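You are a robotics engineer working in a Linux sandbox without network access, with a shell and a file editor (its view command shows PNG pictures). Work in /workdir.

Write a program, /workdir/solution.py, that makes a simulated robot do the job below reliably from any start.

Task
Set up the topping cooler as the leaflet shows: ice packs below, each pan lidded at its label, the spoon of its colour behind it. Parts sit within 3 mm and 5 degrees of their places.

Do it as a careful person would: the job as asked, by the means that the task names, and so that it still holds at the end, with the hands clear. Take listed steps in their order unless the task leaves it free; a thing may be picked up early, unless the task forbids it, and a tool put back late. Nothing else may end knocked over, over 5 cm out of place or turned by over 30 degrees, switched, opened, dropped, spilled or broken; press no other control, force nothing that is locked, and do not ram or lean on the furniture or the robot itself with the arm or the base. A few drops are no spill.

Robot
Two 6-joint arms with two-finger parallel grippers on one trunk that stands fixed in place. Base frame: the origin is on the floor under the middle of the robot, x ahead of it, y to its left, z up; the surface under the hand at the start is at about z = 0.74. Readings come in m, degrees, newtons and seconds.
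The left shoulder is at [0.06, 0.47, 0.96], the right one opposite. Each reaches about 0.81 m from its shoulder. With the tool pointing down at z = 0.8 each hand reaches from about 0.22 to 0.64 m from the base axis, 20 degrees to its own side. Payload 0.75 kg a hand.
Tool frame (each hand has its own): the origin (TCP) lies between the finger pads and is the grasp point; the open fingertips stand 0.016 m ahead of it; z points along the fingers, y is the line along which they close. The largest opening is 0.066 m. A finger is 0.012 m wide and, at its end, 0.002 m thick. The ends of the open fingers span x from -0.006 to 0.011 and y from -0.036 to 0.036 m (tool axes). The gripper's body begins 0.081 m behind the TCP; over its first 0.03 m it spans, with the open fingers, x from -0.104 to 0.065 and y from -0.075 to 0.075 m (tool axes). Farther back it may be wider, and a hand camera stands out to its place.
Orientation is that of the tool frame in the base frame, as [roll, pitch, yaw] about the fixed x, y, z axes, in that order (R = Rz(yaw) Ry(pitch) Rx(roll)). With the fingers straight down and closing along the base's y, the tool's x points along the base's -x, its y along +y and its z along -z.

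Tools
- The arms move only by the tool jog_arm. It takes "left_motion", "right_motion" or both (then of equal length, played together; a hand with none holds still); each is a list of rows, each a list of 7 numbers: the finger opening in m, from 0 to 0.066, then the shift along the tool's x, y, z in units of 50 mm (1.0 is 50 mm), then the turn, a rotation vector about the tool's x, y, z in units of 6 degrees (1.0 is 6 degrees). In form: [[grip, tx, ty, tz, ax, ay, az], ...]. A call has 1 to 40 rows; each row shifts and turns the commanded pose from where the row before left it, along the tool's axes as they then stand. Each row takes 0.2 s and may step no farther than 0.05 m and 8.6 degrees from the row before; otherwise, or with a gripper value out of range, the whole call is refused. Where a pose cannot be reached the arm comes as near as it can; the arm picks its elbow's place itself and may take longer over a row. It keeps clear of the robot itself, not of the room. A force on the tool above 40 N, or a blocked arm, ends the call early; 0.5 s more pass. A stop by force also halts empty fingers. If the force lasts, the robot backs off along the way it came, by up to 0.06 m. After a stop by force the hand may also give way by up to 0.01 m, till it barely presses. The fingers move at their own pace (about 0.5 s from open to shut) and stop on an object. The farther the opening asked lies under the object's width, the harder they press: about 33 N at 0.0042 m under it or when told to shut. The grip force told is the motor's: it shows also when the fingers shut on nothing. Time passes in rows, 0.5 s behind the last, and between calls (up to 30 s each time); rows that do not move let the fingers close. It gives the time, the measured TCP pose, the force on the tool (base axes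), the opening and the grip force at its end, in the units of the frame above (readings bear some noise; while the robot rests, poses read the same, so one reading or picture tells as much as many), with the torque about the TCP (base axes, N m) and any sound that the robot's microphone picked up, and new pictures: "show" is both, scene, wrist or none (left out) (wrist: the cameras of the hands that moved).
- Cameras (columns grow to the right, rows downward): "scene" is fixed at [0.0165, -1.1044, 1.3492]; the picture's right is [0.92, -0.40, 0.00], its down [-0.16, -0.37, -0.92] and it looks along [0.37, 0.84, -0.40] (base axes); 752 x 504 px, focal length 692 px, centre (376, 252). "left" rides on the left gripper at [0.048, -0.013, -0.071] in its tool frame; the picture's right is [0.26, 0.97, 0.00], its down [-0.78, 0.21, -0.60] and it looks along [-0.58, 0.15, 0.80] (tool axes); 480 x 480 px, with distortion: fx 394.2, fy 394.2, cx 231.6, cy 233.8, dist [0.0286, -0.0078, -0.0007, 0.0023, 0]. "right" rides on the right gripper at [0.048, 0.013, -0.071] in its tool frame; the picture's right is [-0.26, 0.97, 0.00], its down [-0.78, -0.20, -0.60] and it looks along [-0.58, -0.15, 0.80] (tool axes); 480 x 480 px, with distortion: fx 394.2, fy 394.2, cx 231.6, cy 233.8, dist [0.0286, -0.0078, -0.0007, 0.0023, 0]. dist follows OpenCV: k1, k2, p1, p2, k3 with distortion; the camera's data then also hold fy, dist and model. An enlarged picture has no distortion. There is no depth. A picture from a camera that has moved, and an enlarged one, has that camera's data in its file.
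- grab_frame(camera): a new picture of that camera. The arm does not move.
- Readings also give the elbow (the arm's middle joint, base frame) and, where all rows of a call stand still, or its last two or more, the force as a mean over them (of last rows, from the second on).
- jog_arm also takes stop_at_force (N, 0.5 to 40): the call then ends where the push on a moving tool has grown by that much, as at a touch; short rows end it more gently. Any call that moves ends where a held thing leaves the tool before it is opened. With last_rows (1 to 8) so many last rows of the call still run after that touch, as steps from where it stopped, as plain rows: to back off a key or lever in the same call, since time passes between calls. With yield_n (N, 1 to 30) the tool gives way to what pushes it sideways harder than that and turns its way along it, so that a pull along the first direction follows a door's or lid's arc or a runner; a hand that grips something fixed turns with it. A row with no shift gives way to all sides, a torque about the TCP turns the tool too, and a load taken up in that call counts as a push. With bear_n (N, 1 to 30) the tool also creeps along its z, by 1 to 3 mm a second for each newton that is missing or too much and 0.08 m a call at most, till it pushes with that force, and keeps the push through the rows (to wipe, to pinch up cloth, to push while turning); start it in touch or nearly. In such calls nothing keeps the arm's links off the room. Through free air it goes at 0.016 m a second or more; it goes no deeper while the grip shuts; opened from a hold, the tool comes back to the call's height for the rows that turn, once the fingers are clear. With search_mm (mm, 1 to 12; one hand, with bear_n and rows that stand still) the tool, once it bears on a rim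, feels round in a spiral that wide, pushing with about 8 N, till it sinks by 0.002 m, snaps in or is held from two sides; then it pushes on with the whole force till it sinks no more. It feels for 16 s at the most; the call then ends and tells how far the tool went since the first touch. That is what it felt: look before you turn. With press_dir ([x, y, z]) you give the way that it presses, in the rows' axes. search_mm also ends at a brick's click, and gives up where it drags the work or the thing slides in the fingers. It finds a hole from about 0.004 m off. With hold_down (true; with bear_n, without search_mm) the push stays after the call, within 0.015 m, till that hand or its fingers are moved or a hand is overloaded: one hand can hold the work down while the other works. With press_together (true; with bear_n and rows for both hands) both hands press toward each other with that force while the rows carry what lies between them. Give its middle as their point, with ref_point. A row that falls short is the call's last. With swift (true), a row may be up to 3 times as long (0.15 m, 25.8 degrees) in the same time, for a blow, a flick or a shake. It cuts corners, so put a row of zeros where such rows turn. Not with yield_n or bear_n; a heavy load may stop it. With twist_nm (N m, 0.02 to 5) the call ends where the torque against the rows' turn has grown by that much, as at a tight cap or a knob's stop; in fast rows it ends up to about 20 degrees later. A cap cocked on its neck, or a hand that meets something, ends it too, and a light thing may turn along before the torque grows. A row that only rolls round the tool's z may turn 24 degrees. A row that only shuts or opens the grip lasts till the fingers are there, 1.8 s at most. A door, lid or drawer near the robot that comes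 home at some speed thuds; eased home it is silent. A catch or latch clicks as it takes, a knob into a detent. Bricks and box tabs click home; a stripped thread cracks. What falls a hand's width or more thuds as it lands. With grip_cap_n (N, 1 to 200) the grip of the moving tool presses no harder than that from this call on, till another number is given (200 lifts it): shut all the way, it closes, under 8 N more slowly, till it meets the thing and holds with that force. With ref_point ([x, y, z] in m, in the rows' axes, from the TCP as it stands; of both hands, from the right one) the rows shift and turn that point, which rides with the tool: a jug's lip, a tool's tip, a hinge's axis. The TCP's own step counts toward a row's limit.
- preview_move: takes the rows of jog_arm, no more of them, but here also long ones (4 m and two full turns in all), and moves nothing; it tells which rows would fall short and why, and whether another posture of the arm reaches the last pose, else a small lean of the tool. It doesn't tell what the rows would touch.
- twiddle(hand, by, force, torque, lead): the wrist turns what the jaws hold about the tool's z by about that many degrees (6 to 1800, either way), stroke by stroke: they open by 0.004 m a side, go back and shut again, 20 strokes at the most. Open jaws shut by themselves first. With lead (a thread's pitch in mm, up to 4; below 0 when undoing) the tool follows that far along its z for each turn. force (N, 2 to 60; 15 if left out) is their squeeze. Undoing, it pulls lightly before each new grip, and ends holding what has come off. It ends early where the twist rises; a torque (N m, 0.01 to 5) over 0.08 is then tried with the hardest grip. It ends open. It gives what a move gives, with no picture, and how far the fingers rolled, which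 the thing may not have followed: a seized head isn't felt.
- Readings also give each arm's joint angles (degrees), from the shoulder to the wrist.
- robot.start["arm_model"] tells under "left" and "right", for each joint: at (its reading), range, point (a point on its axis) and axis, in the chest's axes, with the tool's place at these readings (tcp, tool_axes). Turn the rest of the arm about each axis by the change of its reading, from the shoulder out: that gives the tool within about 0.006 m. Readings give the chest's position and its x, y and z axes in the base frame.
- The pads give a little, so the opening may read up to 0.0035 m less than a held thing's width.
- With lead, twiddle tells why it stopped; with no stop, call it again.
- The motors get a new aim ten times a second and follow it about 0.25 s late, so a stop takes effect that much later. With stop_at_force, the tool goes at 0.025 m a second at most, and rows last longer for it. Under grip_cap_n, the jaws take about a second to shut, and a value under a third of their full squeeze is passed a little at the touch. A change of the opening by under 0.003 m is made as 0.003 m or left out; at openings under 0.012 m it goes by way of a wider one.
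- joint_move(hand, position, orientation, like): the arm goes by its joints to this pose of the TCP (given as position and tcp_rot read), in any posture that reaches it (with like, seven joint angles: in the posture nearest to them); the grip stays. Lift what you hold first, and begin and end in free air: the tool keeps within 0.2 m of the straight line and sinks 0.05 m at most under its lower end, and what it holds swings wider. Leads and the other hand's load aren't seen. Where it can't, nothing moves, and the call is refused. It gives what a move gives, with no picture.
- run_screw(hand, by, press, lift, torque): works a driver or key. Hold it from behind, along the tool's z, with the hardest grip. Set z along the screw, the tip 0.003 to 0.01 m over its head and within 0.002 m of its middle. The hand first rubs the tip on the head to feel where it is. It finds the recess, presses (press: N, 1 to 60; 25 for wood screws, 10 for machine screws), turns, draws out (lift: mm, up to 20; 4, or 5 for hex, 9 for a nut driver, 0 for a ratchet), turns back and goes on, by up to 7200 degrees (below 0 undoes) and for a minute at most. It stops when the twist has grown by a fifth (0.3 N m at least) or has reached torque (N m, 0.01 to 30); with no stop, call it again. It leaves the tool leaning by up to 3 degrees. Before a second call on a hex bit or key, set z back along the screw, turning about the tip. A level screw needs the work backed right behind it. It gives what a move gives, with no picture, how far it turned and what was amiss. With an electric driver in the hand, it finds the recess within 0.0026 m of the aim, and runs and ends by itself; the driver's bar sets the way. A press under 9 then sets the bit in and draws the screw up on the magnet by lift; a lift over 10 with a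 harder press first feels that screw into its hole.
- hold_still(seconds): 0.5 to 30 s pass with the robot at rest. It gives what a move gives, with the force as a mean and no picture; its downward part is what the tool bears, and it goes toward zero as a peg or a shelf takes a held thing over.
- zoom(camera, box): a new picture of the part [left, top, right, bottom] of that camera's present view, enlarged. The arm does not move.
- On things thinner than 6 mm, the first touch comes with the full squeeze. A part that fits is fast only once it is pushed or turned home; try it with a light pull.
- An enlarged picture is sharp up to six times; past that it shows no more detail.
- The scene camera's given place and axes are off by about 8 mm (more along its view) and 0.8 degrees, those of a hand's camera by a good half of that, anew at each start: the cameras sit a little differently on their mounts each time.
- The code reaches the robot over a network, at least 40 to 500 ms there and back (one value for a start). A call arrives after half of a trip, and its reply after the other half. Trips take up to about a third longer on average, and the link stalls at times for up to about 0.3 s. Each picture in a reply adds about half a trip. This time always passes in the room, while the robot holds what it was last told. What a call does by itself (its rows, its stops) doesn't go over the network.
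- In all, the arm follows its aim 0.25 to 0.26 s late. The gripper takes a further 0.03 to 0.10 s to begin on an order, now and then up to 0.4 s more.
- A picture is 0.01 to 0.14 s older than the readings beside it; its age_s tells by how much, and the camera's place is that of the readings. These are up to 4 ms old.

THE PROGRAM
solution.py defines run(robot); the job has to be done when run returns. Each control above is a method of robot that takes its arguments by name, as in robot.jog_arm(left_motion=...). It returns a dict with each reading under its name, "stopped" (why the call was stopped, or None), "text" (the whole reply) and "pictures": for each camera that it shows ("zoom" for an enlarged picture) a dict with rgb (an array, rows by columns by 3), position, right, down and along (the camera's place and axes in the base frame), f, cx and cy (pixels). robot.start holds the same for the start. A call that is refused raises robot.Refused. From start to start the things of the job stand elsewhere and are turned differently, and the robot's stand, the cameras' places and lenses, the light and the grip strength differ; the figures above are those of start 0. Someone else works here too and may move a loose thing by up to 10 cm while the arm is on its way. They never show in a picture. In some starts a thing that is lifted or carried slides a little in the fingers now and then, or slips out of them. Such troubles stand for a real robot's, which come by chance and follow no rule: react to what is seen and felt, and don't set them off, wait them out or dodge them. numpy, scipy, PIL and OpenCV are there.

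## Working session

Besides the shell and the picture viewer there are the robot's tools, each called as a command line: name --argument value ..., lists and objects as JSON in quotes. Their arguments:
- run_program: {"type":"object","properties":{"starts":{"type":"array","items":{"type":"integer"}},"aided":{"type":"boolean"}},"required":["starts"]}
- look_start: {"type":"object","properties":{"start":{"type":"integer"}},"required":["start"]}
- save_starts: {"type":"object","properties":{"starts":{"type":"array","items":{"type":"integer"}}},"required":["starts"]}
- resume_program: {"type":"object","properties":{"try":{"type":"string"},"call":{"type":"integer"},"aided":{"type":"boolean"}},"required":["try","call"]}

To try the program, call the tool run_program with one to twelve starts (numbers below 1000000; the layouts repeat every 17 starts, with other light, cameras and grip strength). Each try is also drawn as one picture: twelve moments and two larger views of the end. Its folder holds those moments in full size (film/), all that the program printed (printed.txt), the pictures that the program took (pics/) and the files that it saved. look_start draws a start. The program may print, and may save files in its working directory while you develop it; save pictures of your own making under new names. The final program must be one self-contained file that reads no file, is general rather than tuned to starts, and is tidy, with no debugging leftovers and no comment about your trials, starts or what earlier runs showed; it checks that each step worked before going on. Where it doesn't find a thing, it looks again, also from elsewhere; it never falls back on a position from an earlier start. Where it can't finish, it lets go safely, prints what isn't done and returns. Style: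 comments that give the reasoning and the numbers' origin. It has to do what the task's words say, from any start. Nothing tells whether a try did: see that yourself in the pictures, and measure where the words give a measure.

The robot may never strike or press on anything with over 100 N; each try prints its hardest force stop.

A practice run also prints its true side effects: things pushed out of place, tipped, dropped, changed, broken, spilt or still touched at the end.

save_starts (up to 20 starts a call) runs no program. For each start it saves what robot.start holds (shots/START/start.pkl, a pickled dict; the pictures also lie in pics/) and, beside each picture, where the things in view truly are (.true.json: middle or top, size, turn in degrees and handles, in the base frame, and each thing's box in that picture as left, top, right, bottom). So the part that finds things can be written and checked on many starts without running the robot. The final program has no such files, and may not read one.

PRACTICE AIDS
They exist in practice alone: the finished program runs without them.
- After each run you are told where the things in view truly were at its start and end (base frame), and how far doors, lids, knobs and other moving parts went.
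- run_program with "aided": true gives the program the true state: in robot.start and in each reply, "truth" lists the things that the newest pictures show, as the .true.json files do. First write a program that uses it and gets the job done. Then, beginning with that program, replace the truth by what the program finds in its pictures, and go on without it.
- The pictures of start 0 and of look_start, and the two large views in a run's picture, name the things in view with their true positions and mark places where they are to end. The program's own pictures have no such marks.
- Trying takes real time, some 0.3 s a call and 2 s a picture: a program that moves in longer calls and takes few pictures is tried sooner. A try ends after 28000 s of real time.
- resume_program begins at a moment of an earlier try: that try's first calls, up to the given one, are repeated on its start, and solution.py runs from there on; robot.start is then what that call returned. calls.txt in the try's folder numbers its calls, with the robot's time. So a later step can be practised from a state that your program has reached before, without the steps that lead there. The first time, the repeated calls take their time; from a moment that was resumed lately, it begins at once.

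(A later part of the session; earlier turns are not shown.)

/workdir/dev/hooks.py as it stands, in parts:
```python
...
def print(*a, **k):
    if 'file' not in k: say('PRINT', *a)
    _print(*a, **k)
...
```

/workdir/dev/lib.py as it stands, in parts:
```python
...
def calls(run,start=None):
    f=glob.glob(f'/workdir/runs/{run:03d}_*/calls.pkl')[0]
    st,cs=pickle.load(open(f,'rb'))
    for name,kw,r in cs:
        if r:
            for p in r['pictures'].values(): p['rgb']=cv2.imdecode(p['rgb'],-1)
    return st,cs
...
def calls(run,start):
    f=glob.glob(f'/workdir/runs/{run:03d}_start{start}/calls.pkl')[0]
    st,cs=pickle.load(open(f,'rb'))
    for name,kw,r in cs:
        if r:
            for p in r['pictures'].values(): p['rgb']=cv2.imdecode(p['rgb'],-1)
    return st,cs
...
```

```bash
cd /workdir && cat dev/hooks.py dev/e8.py dev/e9.py dev/lib.py dev/t18.py dev/t22.py dev/mont.py; ls runs | tail -30; ls shots | head -50
```

```text
# ======== development hooks (not part of the final program)
import pickle, time, sys, os, types, traceback
np.set_printoptions(precision=3, suppress=True, linewidth=170)
LOG = open('log.txt', 'w')
def say(*a):
    print(*a, file=LOG, flush=True)
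log = say
_m = types.ModuleType('soln'); sys.modules['soln'] = _m
for _c in (Job, World, Arm, Thing, Belief, Unknown, Shape, View, Reading, Grip, Stance):
    _c.__module__ = 'soln'; setattr(_m, _c.__name__, _c)
class Loader(pickle.Unpickler):
    def find_class(s, module, name):
        return globals()[name] if name in ('Job','World','Arm','Thing','Belief','Unknown','Shape','View','Reading','Grip','Stance') else super().find_class(module, name)
    def persistent_load(s, key): return s.robot if key == 'robot' else SHAPES[key[6:]] if key.startswith('shape:') else [] if key == 'views' else {}
class Saver(pickle.Pickler):
    def persistent_id(s, o):
        if isinstance(o, Recorder): return 'robot'
        if isinstance(o, Shape): return 'shape:' + [k for k, v in SHAPES.items() if v is o][0]
        if o is s.job.views: return 'views'
        if any(o is a.skins for a in s.job.world.arms.values()): return 'skins'
def save_state(job, name):
    os.makedirs('state', exist_ok=True)
    keep, job.world.scene_picture = job.world.scene_picture, None
    p = Saver(open(f'state/{name}.pkl', 'wb')); p.job = job; p.dump(job); job.world.scene_picture = keep
def mark(job, thing, a, b, final):
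    def d(s):
        T = s.arm.fk(s.joints); return f"c={s.cost:.1f} tilt={np.arccos(-T[2,2])/DEG:.0f}{'F' if T[2,0]>0 else ''} q={(s.joints/DEG).round().astype(int)}"
    R = job.world.robot; save_state(job, f'leg{R.n:04d}')
    say(f"LEG call {R.n} t={R.last['time_s']:.0f} {thing.name} {a.arm.name} g={a.grip.cost:.1f} at {a.thing[:3,3]} {d(a)} -> {'seat' if final else 'spot'} {b.thing[:3,3]} {d(b)}")
def draw(world, view):
    im = np.clip(view.image, 0, 255).astype(np.uint8)
    for t in world.things:
        if t.kind == 'leaflet': continue
        M = inv(world.camera(view.camera, view.readings)) @ t.pose(view.readings)
        for u in edge_samples(t.shape, view, M, world.visibility(view, t), 5).pixel:
            cv2.circle(im, tuple(u.round().astype(int)), 0, (255, 0, 255) if t.in_hand() else (0, 255, 0), -1)
    return im
class Recorder:
    def __init__(s, robot):
        s.r = robot; s.start = robot.start; s.Refused = robot.Refused; s.n = 0; s.calls = []; s.truth = robot.start.get('truth'); s.last = robot.start; s.job = None; s.view = None
    def flush(s):
        if s.view is not None and s.job.world.ceiling == TABLE:
            os.makedirs('ov', exist_ok=True)
            cv2.imwrite(f'ov/{s.n:04d}.png', draw(s.job.world, s.view)[..., ::-1])
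        s.view = None
    def __getattr__(s, name):
        f = getattr(s.r, name)
        def call(**kw):
            s.flush(); s.n += 1
            try: reply = f(**kw)
            except s.Refused as e:
                say('REFUSED', s.n, name, e); s.calls.append((name, kw, None)); raise
            keep = {k: v for k, v in reply.items() if k != 'text' or reply.get('stopped')}
            keep['pictures'] = {c: {**p, 'rgb': cv2.imencode('.png', p['rgb'])[1]} for c, p in (reply.get('pictures') or {}).items()}
            s.calls.append((name, kw, keep))
            if reply.get('truth'): s.truth = reply['truth']
            if 'left_position' in reply: s.last = reply
            if reply.get('stopped'): say('STOPPED', s.n, reply['text'][:300])
            for line in reply['text'].split('\n'):
                if 'sound' in line.lower() or 'heard' in line.lower(): say('SOUND', s.n, line)
            return reply
        return call
    def save(s): s.flush(); pickle.dump((s.start, s.calls), open('calls.pkl', 'wb'))
_picture = World.picture
def picture(self, *a, **k):
    view = _picture(self, *a, **k); R = self.robot
    if isinstance(R, Recorder) and R.job:
        R.view = view
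        if self.ceiling == TABLE: save_state(R.job, f'pic{R.n:04d}'); say('   picture', R.n, view.camera)
    return view
World.picture = picture
_print = print
def print(*a, **k):
    if 'file' not in k: say('PRINT', *a)
    _print(*a, **k)
_job_init = Job.__init__
def job_init(self, robot):
    _job_init(self, robot); robot.job = self
Job.__init__ = job_init
plain_run = run
def run(robot):
    R = Recorder(robot); t0 = time.time()
    try: plain_run(R)
    except Exception: print(traceback.format_exc())
    finally: R.save(); say('END', R.n, R.last['time_s'], time.time() - t0)
def run(robot):
    R = Recorder(robot); W = World(R); W.ceiling = 0.9
    try:
        for arm in W.arms.values(): W.home(arm)
        arm = W.arms['left']; rng = np.random.default_rng(0)
        def step(T, points, variant, k):
            weight = np.tile((1, 1, 0.5), len(points)) / np.sqrt(len(points))
            q = arm.true_joints(); here = apply(arm.fk(q), points)
            miss = (apply(T, points) - here).ravel() * weight
            J = np.array([(apply(arm.fk(q + d), points) - here).ravel() * weight / 1e-5 for d in np.eye(6) * 1e-5]).T
            if variant == 'A':
                g = W.slide(arm, T); arm.learn(g, True); return
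            def solve(held):
                damping = np.full(6, 0.02); damping[list(held)] = 1e3
                d = np.linalg.solve(J.T @ J + np.diag(damping ** 2), J.T @ miss)
                return np.sum((miss - J @ d) ** 2) + sum(((0, 1.0, 1.3)[j] * MM) ** 2 for j in (1, 2) if j not in held), d
            d = min((solve(h) for h in ((), (1,), (2,), (1, 2))), key=lambda s: s[0])[1]
            if variant == 'D': d = solve(())[1]
            arm.sense = np.zeros(6); arm.play = np.zeros(6)
            W.follow(arm, [q + d])
            gain = {'B': 0.5, 'C': 0.25, 'D': 0.4}[variant]
            arm.bias = arm.bias + gain * np.clip(q + d - arm.true_joints(), -DEG, DEG)
        for x, y, z, h, t in ((0.6, 0.3, 1.0, 0, 25), (0.45, 0.2, 0.98, 0, 20)):
            T0 = pose((x, y, z), lean((h + 180) * DEG, -t * DEG)); q0 = arm.ik(T0, 1); say((q0 / DEG).round())
            W.travel(arm, q0)
            points = apply(inv(T0), corners((-0.055, -0.029, -0.04), (0.055, 0.029, -0.02)).reshape(8, 3) + T0[:3, 3])
            res = {v: [] for v in 'ABCD'}
            for n in range(5):
                for v in 'ABCD':
                    W.slide(arm, shifted(T0, UP * 0.03)); T = shifted(T0, rng.normal(size=3) * 2 * MM); W.slide(arm, T); out = []
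                    for k in range(8):
                        e = apply(arm.tool(), points) - apply(T, points); out.append((np.linalg.norm(e[:, :2], axis=1).max() / MM, np.abs(e[:, 2]).max() / MM))
                        if k < 7: step(T, points, v, k)
                    res[v].append(out)
            for v in 'ABCD':
                r = np.array(res[v]); say(v, 'lateral', r[:, :, 0].mean(0).round(1), 'vertical', r[:, :, 1].mean(0).round(1), 'good', ((r[:, 1:, 0] < 1) & (r[:, 1:, 1] < 2)).mean().round(2), 'max', r[:, 1:].max((0, 1)).round(1))
    except Exception: print(traceback.format_exc())
    finally: R.save()
"""offline helpers: loads src as one module"""
import glob,pickle,sys,json,time,os
exec(''.join(open(f).read() for f in sorted(glob.glob('/workdir/src/p[1-9]*.py'))))
np.set_printoptions(precision=3, suppress=True, linewidth=170)
log=print
class Fake:
    class Refused(Exception): pass
    def __init__(s,start): s.start=start
def shot(n): return pickle.load(open(f'/workdir/shots/{n}/start.pkl','rb'))
def calls(run,start=None):
    f=glob.glob(f'/workdir/runs/{run:03d}_*/calls.pkl')[0]
    st,cs=pickle.load(open(f,'rb'))
    for name,kw,r in cs:
        if r:
            for p in r['pictures'].values(): p['rgb']=cv2.imdecode(p['rgb'],-1)
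    return st,cs
def save(ims,fn,cols=3):
    h=max(i.shape[0] for i in ims);w=max(i.shape[1] for i in ims);rows=(len(ims)+cols-1)//cols;M=np.zeros((rows*h,cols*w,3),np.uint8)
    for k,i in enumerate(ims): M[k//cols*h:k//cols*h+i.shape[0],k%cols*w:k%cols*w+i.shape[1]]=np.clip(i,0,255) if i.ndim==3 else np.clip(i,0,255)[...,None]
    cv2.imwrite(fn,M[...,::-1])
def overlay(view,items,scale=1,visible=None):
    im=cv2.resize(np.clip(view.image,0,255).astype(np.uint8),None,fx=scale,fy=scale,interpolation=cv2.INTER_CUBIC)
    for it in items:
        S,M=it[:2];vis=it[2] if len(it)>2 else (lambda p:np.ones(len(p),bool));col=it[3] if len(it)>3 else (0,255,0)
        for u in edge_samples(S,view,M,vis,4).pixel: cv2.circle(im,tuple(((u+.5)*scale-.5).round().astype(int)),0 if scale<2 else 1,col,-1)
    return im
KIND={'ice pack':('ice pack',None,0),'pan frame':('frame',None,0),'strawberry pan':('pan','red',90),'blueberry pan':('pan','blue',90),'chocolate chip pan':('pan','brown',90),'topping lid':('lid',None,90),'red topping spoon':('spoon','red',90),'blue topping spoon':('spoon','blue',90),'brown topping spoon':('spoon','brown',90),'spoon drying stand':('stand',None,90),'topping cooler':('cooler',None,90)}
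def truth_pose(t):
    kind,colour,dy=KIND.get(t['name'],('leaflet',None,90) if 'leaflet' in t['name'] else (None,None,0))
    if kind is None: return None
    R=rot_z((t['yaw']+dy)*DEG)
    if kind=='spoon':
        R=R@rot_y(t['tilt']*DEG); return kind,colour,pose(np.array(t['centre'])-R[:,2]*0.065,R)
    return kind,colour,pose([t['centre'][0],t['centre'][1],t['centre'][2]-t['size'][2]/2],R)
def layout(n):
    out=[]
    for f in glob.glob(f'/workdir/shots/{n}/pics/*.true.json'):
        for t in json.load(open(f))['things']:
            p=truth_pose(t)
            if p and not any(p[0]==o[0] and np.linalg.norm(p[2][:3,3]-o[2][:3,3])<0.005 for o in out): out.append(p)
    if not any(o[0]=='cooler' for o in out): out.append(('cooler',None,on_table(.544,{9:.02,16:-.03}[n],0)))
    return out
def calls(run,start):
    f=glob.glob(f'/workdir/runs/{run:03d}_start{start}/calls.pkl')[0]
    st,cs=pickle.load(open(f,'rb'))
    for name,kw,r in cs:
        if r:
            for p in r['pictures'].values(): p['rgb']=cv2.imdecode(p['rgb'],-1)
    return st,cs
def replay(run,start):
    st,cs=calls(run,start);W=World(Fake(st));views=[]
    for k,(name,kw,r) in enumerate(cs):
        if not r: continue
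        if 'left_position' in r:
            for a in W.arms.values(): a.note(r)
        for c,p in r['pictures'].items():
            c=kw.get('camera',c)
            if c in W.arms: a=W.arms[c];a.note_pose(camera_pose(p)@inv(a.given_mount),a.joints)
            v=View(p,c,W.readings());v.truth=r.get('truth');v.call=k+1;views.append(v)
    return W,views
import copy
SUPPORT=globals().get('SUPPORT') or {k:0.25 for k in SHAPES}
def fingers(W,views):
    for name,arm in W.arms.items():
        vs=[v for v in views if v.camera==name]
        m=copy.copy(vs[0]);m.image=np.mean([v.image for v in vs[:4]],0)
        S=draw_fingers(vs[0].readings[name].opening);model=lambda:inv(arm.mount.value)
        M,cov=W.belief.expect(model,[arm.mount])
        f=fit_edges(S,m,M,cov,lambda p:np.ones(len(p),bool))
        W.belief.fuse(model,[arm.mount],f.pose,f.information)
def calibrated(run,s,n=None):
    W,views=replay(run,s);fingers(W,views)
    T=[T for k,c,T in layout(s%17) if k=='cooler'][0]
    c=W.add('cooler',None,T,sigmas(np.array([20,20,1.2]),np.array([.15,.15,4])))
    for v in views[::-1]:
        for a in W.arms.values(): a.unsettle(0)
        f=W.fit(v,c)
        if f and f.support>.25 and f.count>100: W.belief.fuse(*W.relation(v,c),f.pose,f.information)
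    for a in W.arms.values(): a.unsettle(0)
    W.fix=c.pose()@inv(T)
    return W,views
class Loader(pickle.Unpickler):
    def find_class(s, module, name):
        return globals()[name] if module=='soln' else super().find_class(module, name)
    def persistent_load(s, key): return s.robot if key == 'robot' else SHAPES[key[6:]] if key.startswith('shape:') else [] if key == 'views' else {}
def state(run,start,name,st=None):
    L=Loader(open(f'/workdir/runs/{run:03d}_start{start}/state/{name}.pkl','rb'));L.robot=Fake(st);return L.load()
def commands(st,cs):
    """per jog call: (n, arm, command joints per row, joints after, reply)"""
    W=World(Fake(st));cmd={n:a.command.copy() for n,a in W.arms.items()};out=[]
    for k,(name,kw,r) in enumerate(cs):
        if not r: continue
        if 'left_position' in r:
            for a in W.arms.values(): a.note(r)
        if name=='joint_move': cmd[kw['hand']]=pose(kw['position'],Rotation.from_euler('xyz',kw['orientation'],degrees=True).as_matrix())
        if name=='jog_arm':
            for n,a in W.arms.items():
                if n+'_motion' in kw:
                    qs=[]
                    for row in kw[n+'_motion']:
                        cmd[n]=cmd[n]@pose(np.array(row[1:4])*.05,rot(np.array(row[4:])*6*DEG));qs.append(a.ik(cmd[n],np.sign(a.joints[4])))
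                    out.append((k+1,n,qs,a.joints.copy(),r))
    return out
from lib import *
import lib
lib.log=lambda *a:0
def world(s):
    W=World(Fake(shot(s)));W.ceiling=TABLE;L=layout(s)
    if not any(k=='stand' for k,_,_ in L):
        T=[T for k,c,T in L if (k,c)==('spoon','red')][0];y=np.arctan2(T[1,0],T[0,0]);L.append(('stand',None,on_table(T[0,3],T[1,3],y)@pose((0.0017,0,0))))
    for k,c,T in L: W.add(k,c,T,sigmas(1,1))
    c=[t for t in W.things if t.kind=='cooler'][0];W.add('leaflet',None,on_table(c.pose()[0,3]+.275,c.pose()[1,3]-.1,0),sigmas(1,1))
    for a in W.arms.values(): a.joints=a.ik(pose((0.30,0.44*a.side,1.17),lean(0,10*DEG)),1)
    return W,c
def desc(s):
    T=s.arm.fk(s.joints);return f"c={s.cost:.1f} tilt={np.arccos(-T[2,2])/DEG:.0f}{'F' if T[2,0]>0 else ''} q={(s.joints/DEG).round().astype(int)}"
if __name__=='__main__':
  for s in map(int,sys.argv[1:]):
    W,c=world(s);C=c.pose();P=lambda x,y,z,yaw=0:C@pose(np.array([x,y,z])*MM,rot_z(yaw*DEG))
    get=lambda k,col=None:[t for t in W.things if t.kind==k and t.colour==col]
    Y=dict(red=79,blue=0,brown=-79)
    ice=sorted(get('ice pack'),key=lambda t:t.pose()[0,3]);lids=sorted(get('lid'),key=lambda t:t.pose()[0,3])
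    jobs=[(ice[0],P(-14,-58,12,90)),(ice[1],P(-14,58,12,90)),(get('frame')[0],P(-14,0,58,90))]+[(get('pan',k)[0],P(-14,y,36)) for k,y in Y.items()]+[(t,P(-14,y,90)) for t,y in zip(lids,Y.values())]+[(get('spoon',k)[0],P(76,Y[k],12)) for k in('brown','red','blue')]
    print('== layout',s,C[:2,3])
    for t,T in jobs:
        tg=releases(t.kind,T)
        for n in range(4):
            t0=time.time()
            try: a,b,fin=Planner(W,t).plan(tg,3*n)
            except Trouble as e: print('   FAIL',e);break
            print(f"{t.name:11s} {a.arm.name:5s} g={a.grip.cost:.1f} {desc(a)} -> {'seat+%.0f/%.0f'%((b.thing[2,3]-T[2,3])/MM,min(np.linalg.norm(between(X,b.thing)[3:]) for X in (T,T@HALF_TURN))/DEG) if fin else b.thing[:2,3].round(2)} {desc(b)} {time.time()-t0:.1f}s")
            t.estimate.value=b.thing
            if fin: break
        t.estimate.value=T
from lib import *
import re
D=pickle.load(open('/workdir/runs/016_start0/body.pkl','rb'));W=World(Fake(shot(0)))
free=[];hit=[]
for name,qs,text in D:
    m=re.search(r'\(row (\d+): ([^;]*); short by ([\d.]+)',text);A=W.arms[name]
    k=int(m[1])-1 if m else len(qs)
    if m and 'body' not in m[2]: print(text);continue
    free+=[(A.body(q,.066)[0],q,name) for q in qs[:k]]
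    if m: hit.append((A.body(qs[k],.066)[0],qs[k],name))
print(len(free),len(hit))
def low(P,X): 
    z=P[P[:,0]<X,2]; return z.min() if len(z) else 2
for X in np.arange(.17,.23,.005):
    f=np.sort([low(P,X) for P,_,_ in free]);h=np.sort([low(P,X) for P,_,_ in hit])
    print(round(X,3),f[:8].round(3),h[-14:].round(3))
X=.215
for P,q,n in hit:
    if low(P,X)>.845: print('odd',n,(q/DEG).round(),low(P,X),np.linalg.norm(P[:,:2]-W.arms[n].shoulder[:2],axis=1).min())
for Z in (.8,.82,.83,.84):
    g=lambda P:P[P[:,2]<Z,0].min() if (P[:,2]<Z).any() else 1
    print(Z,np.sort([g(P) for P,_,_ in free])[:10].round(3))
import sys
from PIL import Image
def mont(files,out,cols,scale=1.0):
    ims=[Image.open(f).convert('RGB') for f in files]
    w=int(max(i.width for i in ims)*scale);h=int(max(i.height for i in ims)*scale)
    rows=(len(ims)+cols-1)//cols
    M=Image.new('RGB',(w*cols,h*rows))
    for k,i in enumerate(ims):
        M.paste(i.resize((int(i.width*scale),int(i.height*scale)),Image.LANCZOS),((k%cols)*w,(k//cols)*h))
    M.save(out)
if __name__=='__main__':
    mont(sys.argv[4:],sys.argv[1],int(sys.argv[2]),float(sys.argv[3]))
002_start11
003_start11
004_start4
005_start13
006_start13
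007_start8
008_start1
009_start0
010_start0
010_start12
010_start3
011_start4
012_start0
013_start0
014_start0
015_start0
016_start0
017_start0
017_start5
0
1
10
11
12
13
14
15
16
2
3
4
5
6
7
8
9
```

View /workdir/start0/pics/000_scene.png

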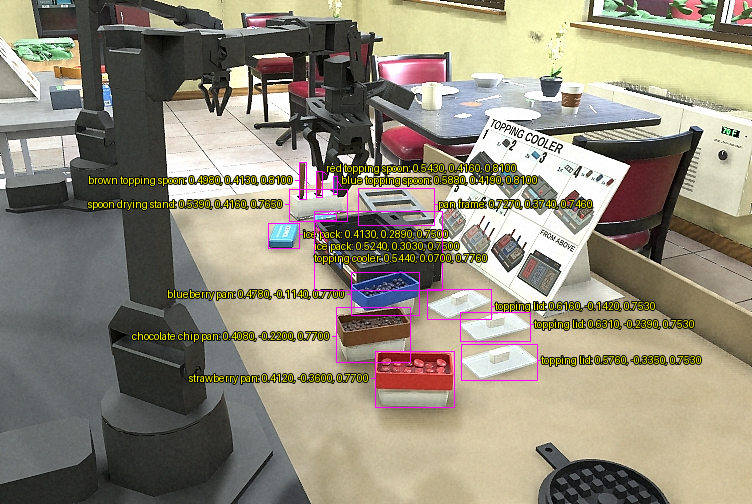

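```bash
cd /workdir && ls runs/013_start0 runs/013_start0/film; wc runs/013_start0/log.txt; grep -v settle runs/013_start0/log.txt | cut -c1-190 | sed -n 30,190p
```

```text
runs/013_start0:
calls.pkl
calls.txt
film
film.png
log.txt
ov
pics
printed.txt
solution.py
state

runs/013_start0/film:
00_0s.png
01_31s.png
02_67s.png
03_102s.png
04_132s.png
05_170s.png
06_213s.png
07_269s.png
08_334s.png
09_463s.png
10_575s.png
11_702s.png
  689  7934 40970 runs/013_start0/log.txt
  calibration [0.78 0.73 0.72 0.67 0.7  0.69 0.68 0.59 0.66 0.64 0.62 0.62 0.55 0.53 0.52] [ 1.74 -0.67  0.1  -2.37  2.19 -2.78] [-0.13 -0.47  0.08  2.97 -2.5  -1.37]
  calibration [0.78 0.71 0.73 0.72 0.7  0.68 0.68 0.65 0.65 0.62 0.62 0.6  0.55 0.53 0.5 ] [ 1.75 -0.69  0.11 -2.37  2.17 -2.79] [-0.14 -0.48  0.08  2.98 -2.5  -1.41]
  calibration [0.78 0.73 0.72 0.67 0.7  0.69 0.68 0.65 0.65 0.62 0.62 0.6  0.55 0.53 0.51] [ 1.75 -0.69  0.11 -2.37  2.18 -2.79] [-0.14 -0.48  0.09  2.98 -2.5  -1.41]
    see scene cooler (247, 0.79) [-0. -0.  0.  0. -0. -0.]
    see scene cooler (592, 0.73) [-0. -0.  0. -0. -0. -0.]
   leaflet [0.85, 0.71, 0.69]
    leaflet [ 0.832 -0.021  0.74 ] 0.84 [55. 53. 46. 34.] [0.9  0.89 0.88 0.72]
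    leaflet [0.832 0.024 0.74 ] 0.84 [55. 53. 46. 34.] [0.9  0.89 0.86 0.75]
    leaflet [ 0.832 -0.066  0.74 ] 0.83 [56. 53. 46. 35.] [0.9  0.89 0.88 0.7 ]
   frame [1.41]
    frame [0.727 0.387 0.74 ] 0.76 [234. 178. 108.  60.] [0.77 0.74 0.78 0.8 ]
   red pan [1.53]
    red pan [ 0.421 -0.354  0.74 ] 0.73 [79. 35. 26.] [0.74 0.73 0.86]
   blue pan [1.35]
    blue pan [ 0.49  -0.105  0.74 ] 0.82 [64. 58. 33.] [0.88 0.8  0.85]
   brown pan [1.26]
    brown pan [ 0.415 -0.216  0.74 ] 0.73 [79. 61. 69. 36.] [0.75 0.79 0.67 0.82]
   ice pack [1.48, 1.36]
    ice pack [0.523 0.309 0.74 ] 0.65 [43. 32. 30.] [0.69 0.76 0.57]
    ice pack [0.412 0.294 0.74 ] 0.59 [34. 33. 26. 21.] [0.72 0.74 0.5  0.39]
   ice pack [1.36]
    ice pack [0.412 0.294 0.74 ] 0.6 [35. 34. 25. 21.] [0.65 0.65 0.41 0.8 ]
   stand [1.12, 1.07, 1.03, 0.93]
    stand [ 0.571 -0.327  0.74 ] 0.17 [113.  75.  66.] [0.32 0.07 0.05]
    stand [ 0.625 -0.234  0.74 ] 0.12 [79. 62. 65.] [0.24 0.08 0.02]
    stand [ 0.613 -0.132  0.74 ] 0.19 [66. 62. 16.] [0.21 0.14 0.34]
    stand [0.523 0.42  0.74 ] 0.62 [86. 72. 63.] [0.65 0.62 0.61]
   lid [1.58, 1.54, 1.47]
    lid [ 0.586 -0.327  0.74 ] 0.67 [50. 34. 38.] [0.86 0.72 0.46]
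    lid [ 0.637 -0.231  0.74 ] 0.65 [48. 34. 37.] [0.71 0.71 0.6 ]
    lid [ 0.622 -0.132  0.74 ] 0.59 [37. 35.] [0.7  0.57]
   lid [1.53, 1.47]
    lid [ 0.637 -0.228  0.74 ] 0.66 [48. 34. 37.] [0.73 0.74 0.6 ]
    lid [ 0.622 -0.132  0.74 ] 0.6 [37. 35.] [0.7  0.58]
   lid [1.48]
    lid [ 0.622 -0.132  0.74 ] 0.6 [37. 35.] [0.7  0.58]
spoons ('brown', 'red', 'blue')
labels ('brown', 'blue', 'red')
  plan ice pack -2.9 2.1
LEG call 49 t=125 ice pack left g=0.4 at [0.412 0.295 0.74 ] c=0.4 tilt=30F q=[-43  36 104  34  56  47] -> seat [0.533 0.019 0.753] c=0.7 tilt=30F q=[ -35   61   48  -29   55 -112]
      travel left 21 [-43.  29. 104.  32.  63.  52.] [ 0.05 -0.14  0.02  0.02 -0.01 -0.03]
   picture 52 left
    see left ice pack (87, 0.79) [-1.4  0.7  0.4 -0.  -0.   0.1]
   picture 54 left
    see left ice pack (98, 0.78) [-0.2 -0.1 -0.3 -0.  -0.1 -0.1]
    gripped 53.1
   picture 62 left
    see left ice pack (82, 0.78) [ 0.4  0.1  0.9 -0.1 -0.5  0.5]
    in hand [-1.  -0.1  0.3 -0.2 -0.5  0.3]
      travel left 49 [ -35.   56.   46.  -27.   63. -116.] [ 0.14 -0.74  0.84 -0.49 -0.69  0.35]
   picture 65 left
    see left ice pack (82, 0.62) [-0.8  0.1 -1.5  0.1  2.6 -0.1]
    see left cooler (121, 0.53) [ 0.1  0.   0.1  0.  -0.   0. ]
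   picture 66 scene
    see scene ice pack (45, 0.4) [-0.  -0.   0.1 -0.1  0.7 -0. ]
    see scene cooler (565, 0.73) [-0. -0. -0. -0.  0. -0.]
   picture 75 left
    see left ice pack (82, 0.64) [-0.1 -0.1 -0.2 -0.   0.3 -0. ]
    see left cooler (64, 0.4) [-0.1  0.  -0.1 -0.   0.   0. ]
   picture 76 scene
    see scene ice pack None [0. 0. 0. 0. 0. 0.]
    see scene cooler (497, 0.72) [-0. -0. -0. -0.  0. -0.]
    pressed [ 3.6  0.5  1.3  0.6 -0.2 -0.4]
   picture 81 left
    see left ice pack (81, 0.62) [-0.2 -0.  -0.3  0.   0.7  0. ]
    see left cooler (54, 0.5) [ 0. -0. -0. -0. -0.  0.]
   picture 82 scene
    see scene ice pack None [0. 0. 0. 0. 0. 0.]
    see scene cooler (494, 0.73) [-0. -0. -0. -0. -0. -0.]
    pressed [ 4.  -0.3  1.2  0.7  0.3 -0.3]
   picture 87 left
    see left cooler (214, 0.51) [ 0.5  0.2  1.4  0.  -0.1 -0.1]
    see left ice pack (95, 0.63) [ 0.4 -0.5 -2.3  0.1 -0.5  0.2]
  off seat 4.6 0.8
  plan ice pack -5.0 3.0
LEG call 87 t=197 ice pack left g=0.4 at [0.533 0.015 0.754] c=2.0 tilt=30F q=[ -35   61   49  -29   54 -112] -> seat [0.533 0.02  0.755] c=0.7 tilt=30F q=[ -35   61   48  -29   56 -112]
      travel left 3 [ -35.   56.   47.  -27.   60. -115.] [-0.08  0.11  0.12  0.53  0.   -0.04]
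   picture 90 left
    see left cooler (194, 0.46) [-0.   2.3 -0.1  0.  -0.1  0.1]
    see left ice pack (84, 0.68) [ 2.3  0.  -0.3  0.2  0.3 -0.1]
   picture 92 left
    see left cooler (111, 0.46) [-1.   0.4 -0.2 -0.   0.   0.1]
    see left ice pack (99, 0.66) [ 0.4  1.1  0.2  0.2 -0.2 -0. ]
    gripped 53.4
   picture 102 left
    see left ice pack (85, 0.63) [-1.8  0.5  1.6  0.3 -0.5  0.7]
    in hand [ 1.9  0.1  0.9 -0.1 -0.2  0.7]
      travel left 2 [ -35.   55.   47.  -27.   62. -116.] [ 0.19  0.   -0.27  0.01  0.1   0.15]
   picture 104 left
    see left ice pack (86, 0.62) [-0.1  0.1  0.   0.4 -0.2  0. ]
    see left cooler (170, 0.54) [ 0.4  0.1 -0.1 -0.   0.   0.1]
   picture 105 scene
    see scene ice pack (44, 0.47) [ 0.   0.1  0.1  0.1 -0.2  0. ]
    see scene cooler (570, 0.71) [ 0.3 -1.4 -1.5  0.1  0.1 -0. ]
   picture 110 left
    see left ice pack (85, 0.66) [-0.  -0.1 -0.3  0.   0.2  0. ]
    see left cooler (62, 0.45) [-0.   0.3 -0.1  0.   0.   0. ]
   picture 111 scene
    see scene ice pack None [0. 0. 0. 0. 0. 0.]
    see scene cooler (509, 0.73) [-0.  -0.2 -0.   0.   0.  -0. ]
    pressed [ 1.6  0.5  0.9  0.1 -0.4 -0. ]
   picture 120 left
    see left ice pack (85, 0.6) [-0.4 -0.1 -0.5  0.1  0.5 -0.1]
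    see left cooler (55, 0.54) [ 0.   0.2 -0.1  0.  -0.   0. ]
   picture 121 scene
    see scene ice pack None [0. 0. 0. 0. 0. 0.]
    see scene cooler (497, 0.73) [-0.  -0.1  0.   0.   0.  -0. ]
    pressed [ 2.3 -0.1  1.1  0.3 -0.  -0.2]
   picture 126 left
    see left cooler (139, 0.5) [-0.7 -2.7  0.1 -0.1  0.1 -0. ]
    see left ice pack (95, 0.64) [-1.9  1.9 -0.6  0.6 -0.4  0.2]
  off seat 2.0 1.0
  plan ice pack -3.7 1.3
LEG call 126 t=243 ice pack left g=0.0 at [0.523 0.31  0.74 ] c=0.3 tilt=20F q=[-28  47  77  21  64  61] -> seat [0.531 0.134 0.753] c=0.3 tilt=20F q=[ -29   51   67  -21   54 -109]
      travel left 47 [-28.  41.  76.  20.  70.  64.] [-0.06  0.06  0.23  0.31  0.31 -0.13]
   picture 130 left
    see left ice pack (83, 0.81) [-0.9  1.3  0.3 -0.  -0.  -0.1]
   picture 133 left
    see left ice pack (104, 0.78) [-0.3  0.1  0.3 -0.  -0.  -0. ]
    gripped 53.1
   picture 139 left
    see left ice pack (95, 0.75) [ 0.5 -0.1  0.7 -0.2 -0.4 -0. ]
    in hand [-0.9  0.   0.3  0.2 -0.4  0.2]
      travel left 47 [ -29.   45.   65.  -19.   62. -112.] [-0.   -0.22  0.05 -0.19 -0.26  0.17]
   picture 142 left
    see left ice pack (94, 0.35) [ 0.9  0.3 -1.1  0.1 -1.5  0.4]
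    see left cooler (116, 0.69) [ 0.2  0.7  0.6  0.1 -0.1  0.1]
    see left ice pack None [0. 0. 0. 0. 0. 0.]
   picture 143 scene
    see scene ice pack (47, 0.5) [-0.1 -0.3 -0.8 -0.2  1.8 -0.4]
    see scene cooler (600, 0.71) [-0.   0.1  0.1  0.   0.1 -0.1]
    see scene ice pack (17, 0.71) [-0.1 -0.5 -0.4 -1.5 -0.8  0.2]
   picture 146 left
    see left ice pack (94, 0.48) [-0.3  0.1 -0.4  0.   0.3  0.1]
    see left cooler (77, 0.69) [ 0.  0.  0.  0. -0.  0.]
    see left ice pack None [0. 0. 0. 0. 0. 0.]
   picture 147 scene
    see scene ice pack (22, 0.59) [-0.  -0.1 -0.1 -0.1  0.4 -0.1]
    see scene cooler (620, 0.68) [-0.  0.  0. -0.  0. -0.]
    see scene ice pack (18, 0.68) [-0.  -0.1 -0.1 -0.1  0.   0. ]
    pressed [ 0.5  1.7 -0.1 -0.  -0.3  0.3]
   picture 152 left
    see left ice pack (93, 0.56) [-0.4 -0.1 -0.7 -0.   0.5 -0.1]
    see left cooler (70, 0.51) [-0.1  0.   0.   0.   0.   0. ]
    see left ice pack None [0. 0. 0. 0. 0. 0.]
   picture 153 scene
    see scene ice pack (19, 0.68) [-0.1 -0.1 -0.2 -0.2  0.4 -0.1]
    see scene cooler (620, 0.67) [ 0. -0.  0. -0.  0. -0.]
    see scene ice pack (18, 0.58) [-0.  -0.  -0.  -0.   0.1  0. ]
    pressed [ 0.3  2.1 -1.1 -0.   0.5  0.3]
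   picture 158 left
    see left cooler (216, 0.58) [ 0.   1.2 -0.8  0.   0.1  0.4]
    see left ice pack (89, 0.65) [ 1.4  0.1  1.2  0.6  0.1 -0.4]
  off seat 2.9 0.9
  plan frame -1.5 3.5
LEG call 158 t=298 frame left g=0.0 at [0.725 0.386 0.742] c=1.6 tilt=30 q=[-3 60 53 -4 36  8] -> seat [0.532 0.078 0.799] c=1.6 tilt=30 q=[-44  43  76  31  44 -66]
      travel left 29 [-3. 55. 53. -3. 42.  7.] [-0.33  0.12  0.13  0.03 -0.17  0.4 ]
   picture 161 left
    see left frame (301, 0.69) [-0.   1.7  1.5 -0.  -0.1  0.1]
   picture 165 left
    see left frame (216, 0.64) [ 0.1  0.1  0.1  0.  -0.   0. ]
```

```bash
cd /workdir && grep -v settle runs/013_start0/log.txt | cut -c1-170 | grep -E "LEG|off seat|pressed|PRINT|STOP|SOUND|gripped" | sed -n 16,90p; grep settle runs/013_start0/log.txt | sed -n 1,40p; cat runs/013_start0/printed.txt | cut -c1-600
```

```text
LEG call 158 t=298 frame left g=0.0 at [0.725 0.386 0.742] c=1.6 tilt=30 q=[-3 60 53 -4 36  8] -> seat [0.532 0.078 0.799] c=1.6 tilt=30 q=[-44  43  76  31  44 -66]
    gripped 28.1
    pressed [-0.7 -0.4  0.4 -0.4  0.3 -0.2]
    pressed [-0.9 -0.1  0.1  0.  -0.  -0.2]
  off seat 1.0 0.5
LEG call 202 t=358 brown pan right g=0.0 at [ 0.416 -0.214  0.741] c=0.7 tilt=40F q=[ 52  26 121 -77  34 -54] -> seat [ 0.533 -0.002  0.778] c=0.9 tilt=40F q=[  54   57  
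    gripped 57.5
    pressed [ 1.5  1.6  0.9  0.4 -0.4 -0.2]
    pressed [ 0.1  0.5  0.7  0.5 -0.5 -0.2]
  off seat 1.7 0.6
LEG call 232 t=407 blue pan right g=0.0 at [ 0.485 -0.106  0.741] c=0.3 tilt=10F q=[  43   45   71   -7   55 -143] -> spot [0.3  0.   0.74] c=0.3 tilt=10F q=[  67   43   
    gripped 57.5
    pressed [ 1.5 -0.2  0.8 -0.  -0.3 -0.2]
  off seat 245.8 1.4
LEG call 259 t=447 blue pan left g=0.0 at [ 0.302 -0.001  0.74 ] c=0.3 tilt=20F q=[-71  42  80  24  54  96] -> seat [0.532 0.078 0.777] c=0.3 tilt=20F q=[-45  51  55  16 
    gripped 57.5
    pressed [ 0.  -1.4  0.7 -0.3 -0.1  0.1]
    pressed [-0.9 -1.8  0.6 -0.  -0.   0.1]
  off seat 1.8 0.4
LEG call 292 t=502 red pan right g=0.0 at [ 0.422 -0.353  0.741] c=0.3 tilt=10F q=[  22   19  120  -13   35 -122] -> spot [0.3  0.   0.74] c=0.3 tilt=10F q=[  67   43   7
    gripped 57.5
    pressed [ 1.7 -0.2  0.8 -0.1 -0.2  0.2]
  off seat 279.3 1.4
LEG call 316 t=545 red pan left g=0.0 at [ 0.302 -0.001  0.74 ] c=0.3 tilt=10F q=[-67  43  75  11  58 108] -> seat [0.53  0.156 0.778] c=0.3 tilt=10F q=[-36  44  66   7  
    gripped 57.5
    pressed [ 0.8 -1.5  0.8 -0.2 -0.1  0.2]
    pressed [ 0.4 -1.7  0.2 -0.1 -0.1  0.2]
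  off seat 1.9 0.5
LEG call 354 t=605 lid right g=0.2 at [ 0.586 -0.327  0.74 ] c=0.9 tilt=30F q=[  18   37  100  -29   15 -139] -> seat [ 0.534 -0.002  0.832] c=2.1 tilt=30F q=[  52   59  
    gripped 12.9
    pressed [-0.4  0.7 -1.6 -0.1  0.1  0. ]
    pressed [-2.4  0.1 -2.6 -0.2  0.5  0.3]
  off seat 2.7 1.2
LEG call 395 t=668 lid right g=0.0 at [ 0.624 -0.133  0.739] c=0.4 tilt=30F q=[  34   57   59  -17   37 -148] -> spot [0.3  0.   0.74] c=0.4 tilt=30F q=[ 75  45  84 -39  
    gripped 12.9
PRINT Not finished: the right arm came to another posture than planned
      settle 1.4 [ 0.04 -0.23  0.32 -0.28 -0.2   0.21] [-1  1  1  1 -1 -1]
      settle 2.1 [-0.18  0.14  0.06 -0.13  0.2  -0.04] [ 1  1  1  1 -1 -1]
      settle 1.1 [ 0.05  0.02 -0.25 -0.08  0.16  0.33] [-1  1  1 -1  1 -1]
      settle 1.7 [ 0.03 -0.02 -0.23  0.12  0.16 -0.18] [ 1  1 -1  1 -1 -1]
      settle 1.0 [ 0.07 -0.17  0.22 -0.08 -0.07  0.18] [ 1  1 -1  1  1 -1]
      settle 4.5 [ 0.1  -0.03 -0.19 -0.47 -0.56  0.12] [ 1  1  1 -1 -1  1]
      settle 1.6 [ 0.11 -0.12 -0.2  -0.    0.43 -0.23] [ 1  1 -1 -1 -1  1]
      settle 2.1 [ 0.    0.26 -0.83  0.1   0.5  -0.49] [ 1  1  1 -1 -1  1]
      settle 3.2 [-0.11 -0.08 -0.39  0.07 -0.   -0.45] [ 1  1 -1  1  1 -1]
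      settle 4.5 [-0.1   0.68 -0.19 -0.47 -0.03  0.29] [-1 -1 -1  1  1 -1]
      settle 3.6 [ 0.02  0.2   0.44 -0.13 -0.2   0.27] [-1  1 -1 -1  1  1]
      settle 2.6 [ 0.03 -0.19  0.37  0.59 -0.21 -0.33] [-1  1  1 -1 -1  1]
      settle 0.9 [ 0.04 -0.23  0.49 -0.06 -0.44  0.33] [-1 -1  1  1 -1 -1]
      settle 1.9 [-0.08 -0.34  0.77 -0.34 -0.47  0.57] [ 1 -1  1 -1 -1  1]
      settle 1.0 [-0.06 -0.19  0.12  0.04 -0.1   0.  ] [-1 -1  1 -1 -1  1]
      settle 0.7 [-0.05 -0.   -0.01  0.01 -0.14  0.04] [-1 -1  1 -1 -1  1]
      settle 1.3 [-0.02  0.27 -0.88  0.23  0.74 -0.61] [-1  1  1  1 -1  1]
      settle 0.8 [ 0.02 -0.02  0.17 -0.28 -0.02 -0.06] [ 1  1 -1 -1 -1  1]
      settle 1.9 [-0.11  0.52 -1.21  0.28  0.81 -0.84] [ 1  1  1 -1 -1  1]
      settle 1.6 [-0.12 -0.02 -0.06  0.03  0.08  0.3 ] [-1  1 -1  1  1 -1]
      settle 1.3 [-0.01 -0.45  0.79 -0.09 -0.33  0.44] [-1  1 -1  1  1  1]
      settle 4.5 [ 0.2   0.21  0.78 -0.42 -0.77  0.26] [-1 -1  1  1 -1  1]
      settle 0.8 [ 0.13  0.03 -0.12 -0.22  0.22 -0.14] [ 1  1  1 -1 -1  1]
      settle 4.7 [ 0.08 -0.13 -0.74 -0.34  0.51  0.16] [ 1  1 -1 -1  1 -1]
      settle 2.9 [ 0.01 -0.07  0.75  0.01 -0.47 -0.27] [ 1 -1 -1 -1  1  1]
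      settle 1.2 [ 0.05 -0.18  0.29 -0.02  0.11 -0.08] [ 1 -1  1 -1 -1 -1]
      settle 1.1 [-0.04 -0.18  0.23  0.07  0.09 -0.13] [ 1  1  1 -1 -1  1]
      settle 2.4 [ 0.07 -0.17 -0.26 -0.22  0.39  0.06] [ 1  1  1 -1  1  1]
      settle 1.8 [-0.13 -0.22  0.37  0.16 -0.76 -0.01] [ 1 -1 -1 -1  1  1]
      settle 4.6 [-0.05  0.29  0.37  0.15 -0.11  0.03] [-1 -1  1  1 -1  1]
      settle 0.9 [-0.01  0.28 -0.51 -0.1   0.37 -0.07] [-1  1  1  1 -1  1]
      settle 2.5 [ 0.02  0.15 -0.9  -0.1   1.13 -0.06] [-1  1 -1 -1  1  1]
      settle 2.6 [-0.01  0.09 -0.79  0.26  0.54 -0.08] [-1  1 -1 -1  1  1]
      settle 2.3 [-0.02 -0.28  0.49  0.14 -0.81 -0.12] [-1  1 -1  1  1  1]
      settle 2.2 [ 0.02  0.11  0.14  0.42  0.08 -0.31] [-1  1  1  1 -1 -1]
      settle 1.8 [ 0.13 -0.19  0.01  0.09 -0.    0.08] [-1  1  1  1 -1 -1]
      settle 0.9 [ 0.06 -0.06 -0.04  0.03  0.04 -0.32] [ 1  1  1  1 -1 -1]
      settle 0.7 [ 0.05 -0.01 -0.04  0.03  0.14 -0.12] [ 1  1  1  1 -1 -1]
      settle 1.0 [ 0.04 -0.09  0.2  -0.08 -0.38 -0.03] [ 1  1  1 -1 -1  1]
      settle 0.6 [ 0.02 -0.16  0.31 -0.11 -0.44  0.2 ] [ 1  1  1 -1 -1  1]
Not finished: the right arm came to another posture than planned
```

View /workdir/runs/013_start0/film.png

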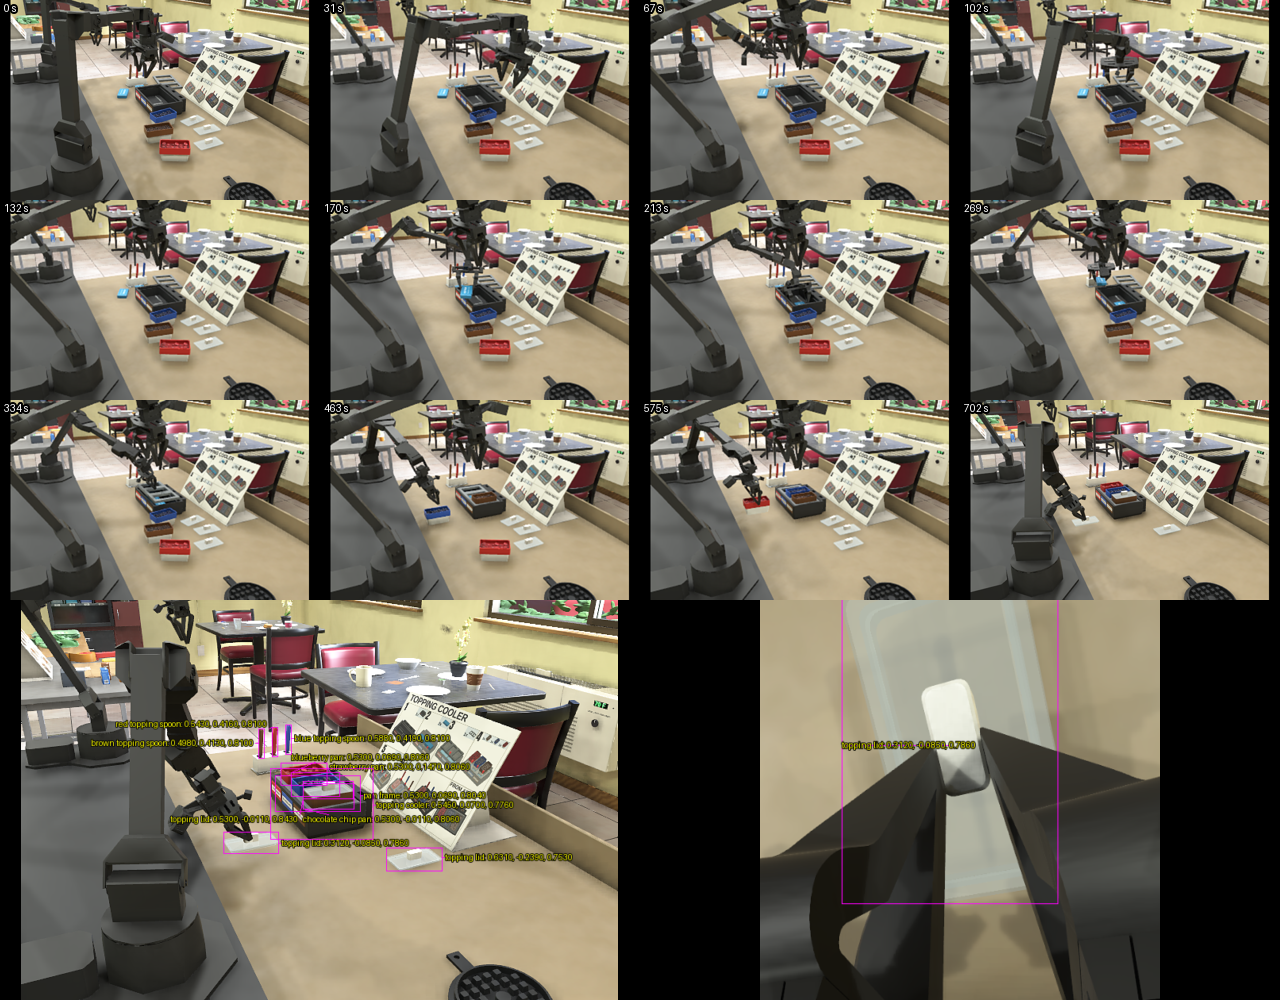

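```bash
cd /workdir/dev && python3 -c "
from lib import *
st,cs=calls(13,0)
print({k:(v if k not in('pictures','truth') else '..') for k,v in cs[-1][2].items()})
print({k:(v if k not in('pictures','truth') else '..') for k,v in cs[-2][2].items()})
keys=set()
for n,kw,r in cs:
    if r: keys|=set(r)
print(keys)
print(st.keys())
print(st['text'][:1500])
print(cs[-2][2].get('truth'))
"; tail -5 ../runs/013_start0/calls.txt | cut -c1-300
```

```text
{'stopped': None, 'time_s': 702.2, 'left_position': [0.3071, 0.4392, 1.1505], 'left_tcp_rot': [177.4, 11.8, 176.1], 'left_contact_force': [0.8, 0.8, -0.7], 'left_torque': [0.02, -0.01, -0.03], 'left_gripper_width': 0.066, 'left_finger_force': 0.1, 'left_joint angles': [10.2, -25.8, 0.0, 98.4, -3.9, 96.0, 5.8], 'left_elbow': [-0.016, 0.4841, 1.2559], 'right_position': [0.3098, -0.0877, 0.8026], 'right_tcp_rot': [176.7, -30.5, 3.2], 'right_contact_force': [-0.9, -4.3, 0.8], 'right_torque': [0.01, 0.02, 0.12], 'right_gripper_width': 0.0129, 'right_finger_force': 33.2, 'right_joint angles': [69.1, 30.7, 0.0, 104.6, -44.5, 43.9, -80.6], 'right_elbow': [0.1329, -0.2788, 1.1882], 'right hand out of reach, approached as far as the arm can': "row 22 (row 22: the arm would meet the robot's body; short by 0.017 m and 1.0 degrees)", "right joints allow a turn about the tool's z of": [250.0, -90.0], 'chest position': [-0.0, 0.0002, 0.9601], 'chest axes': [[1.0, 0.0, 0.0], [0.0, 1.0, 0.0], [0.0, 0.0, 1.0]], 'truth': '..', 'pictures': '..'}
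{'stopped': None, 'taken': '', 'truth': '..', 'pictures': '..'}
{'right_elbow', 'left_mean force', '4.34 times; it has an f, cx and cy of its own', 'right_mean force', '4.00 times; it has an f, cx and cy of its own', '4.40 times; it has an f, cx and cy of its own', '4.24 times; it has an f, cx and cy of its own', '1.49 times; it has an f, cx and cy of its own', '3.96 times; it has an f, cx and cy of its own', 'right_torque', "left joints allow a turn about the tool's z of", '4.38 times; it has an f, cx and cy of its own', 'right_joint angles', 'taken', 'right_position', '4.18 times; it has an f, cx and cy of its own', 'stopped', 'left_elbow', '4.13 times; it has an f, cx and cy of its own', '3.97 times; it has an f, cx and cy of its own', '4.20 times; it has an f, cx and cy of its own', 'left_torque', "right joints allow a turn about the tool's z of", '4.42 times; it has an f, cx and cy of its own', 'chest position', '4.45 times; it has an f, cx and cy of its own', 'left_contact_force', '4.22 times; it has an f, cx and cy of its own', 'left_tcp_rot', 'right_contact_force', 'time_s', 'right_finger_force', 'truth', 'pictures', 'right hand out of reach, approached as far as the arm can', 'left_position', 'right_gripper_width', 'right_tcp_rot', '4.11 times; it has an f, cx and cy of its own', '3.45 times; it has an f, cx and cy of its own', 'left_finger_force', 'left_joint angles', 'chest axes', 'left_gripper_width', '4.06 times; it has an f, cx and cy of its own'}
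dict_keys(['stopped', 'text', 'time_s', 'left_position', 'left_tcp_rot', 'left_contact_force', 'left_torque', 'left_gripper_width', 'left_finger_force', 'left_joint angles', 'left_elbow', 'right_position', 'right_tcp_rot', 'right_contact_force', 'right_torque', 'right_gripper_width', 'right_finger_force', 'right_joint angles', 'right_elbow', 'chest position', 'chest axes', 'truth', 'pictures', 'arm_model'])
time_s: 0.0
left_position: [0.3574, 0.6741, 0.9651]
left_tcp_rot: [-179.1, -1.4, -179.8]
left_contact_force: [0.2, 0.8, -0.1]
left_torque: [0.02, -0.02, -0.01]
left_gripper_width: 0.066
left_finger_force: 0.0
left_joint angles: [-34.4, 4.0, 0.0, 103.5, -0.1, 74.2, -34.2]
left_elbow: [0.1261, 0.515, 1.2552]
right_position: [0.3548, -0.2216, 1.0402]
right_tcp_rot: [-179.3, -0.9, -179.7]
right_contact_force: [0.2, -0.2, 0.3]
right_torque: [0.01, 0.0, 0.0]
right_gripper_width: 0.066
right_finger_force: 0.1
right_joint angles: [40.1, 5.8, 0.0, 86.6, 0.0, 88.7, 39.7]
right_elbow: [0.129, -0.412, 1.2519]
chest position: [-0.0, 0.0002, 0.9601]
chest axes: [[1.0, 0.0, 0.0], [0.0, 1.0, 0.0], [0.0, 0.0, 1.0]]
[{'name': 'ice pack', 'centre': [0.531, 0.011, 0.762], 'size': [0.105, 0.054, 0.02], 'yaw': 90.0, 'tilt': 0, 'foot_top_z': [0.752, 0.772]}, {'name': 'ice pack', 'centre': [0.531, 0.127, 0.762], 'size': [0.105, 0.054, 0.02], 'yaw': 90.0, 'tilt': 0, 'foot_top_z': [0.752, 0.772]}, {'name': 'pan frame', 'centre': [0.53, 0.069, 0.804], 'size': [0.24, 0.13, 0.012], 'yaw': -90.0, 'tilt': 0, 'foot_top_z': [0.798, 0.81]}, {'name': 'strawberry pan', 'centre': [0.53, 0.147, 0.806], 'size': [0.058, 0.11, 0.06], 'yaw': -89.0, 'tilt': 0, 'foot_top_z': [0.776, 0.836]}, {'name': 'topping lid', 'centre': [0.617, -0.143, 0.805], 'size': [0.058, 0.11, 0.026], 'yaw': -77.0, 'tilt': 0, 'foot_top_z':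 [0.792, 0.819]}, {'name': 'red topping spoon', 'centre': [0.543, 0.416, 0.81], 'size': [0.026, 0.01, 0.13], 'yaw': -86.0, 'tilt': 5, 'foot_top_z': [0.745, 0.875]}, {'name': 'blueberry pan', 'centre': [0.53, 0.069, 0.806], 'size': [0.058, 0.11, 0.06], 'yaw': -89.0, 'tilt': 0, 'foot_top_z': [0.776, 0.836]}, {'name': 'topping lid', 'centre': [0.631, -0.239, 0.753], 'size': [0.058, 0.11, 0.026], 'yaw': -89.0, 'tilt': 0, 'foot_top_z': [0.74, 0.766]}, {'name': 'blue topping spoon', 'centre': [0.588, 0.419, 0.81], 'size': [0.026, 0.01, 0.13], 'yaw': -86.0, 'tilt': 5, 'foot_top_z': [0.745, 0.875]}, {'name': 'chocolate chip pan', 'centre': [0.53, -0.011, 0.806], 'size': [0.058, 0.11, 0.06], 'yaw': -90.0, 'tilt': 0, 'foot_top_z': [0.776, 0.836]}, {'name': 'topping lid', 'centre': [0.53, -0.011, 0.843], 'size': [0.058, 0.11, 0.026], 'yaw': -90.0, 'tilt': 0, 'foot_top_z': [0.83, 0.856]}, {'name': 'brown topping spoon', 'centre': [0.498, 0.413, 0.81], 'size': [0.026, 0.01, 0.13], 'yaw': -86.0, 'tilt': 5, 'foot_top_z': [0.745, 0.875]}, {'name': 'topping cooler', 'centre': [0.545, 0.07, 0.776], 'size': [0.262, 0.18, 0.072], 'yaw': -90.0, 'tilt': 0, 'foot_top_z': [0.74, 0.812]}, {'name': 'topping cooler leaflet', 'centre': [0.821, -0.028, 0.873], 'size': [0.42, 0.193, 0.265], 'yaw': -89.0, 'tilt': 0, 'foot_top_z': [0.74, 1.005]}]
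413 693.0 s jog_arm
414 694.3 s jog_arm
415 696.5 s jog_arm
416 696.7 s grab_frame
417 702.2 s jog_arm
```

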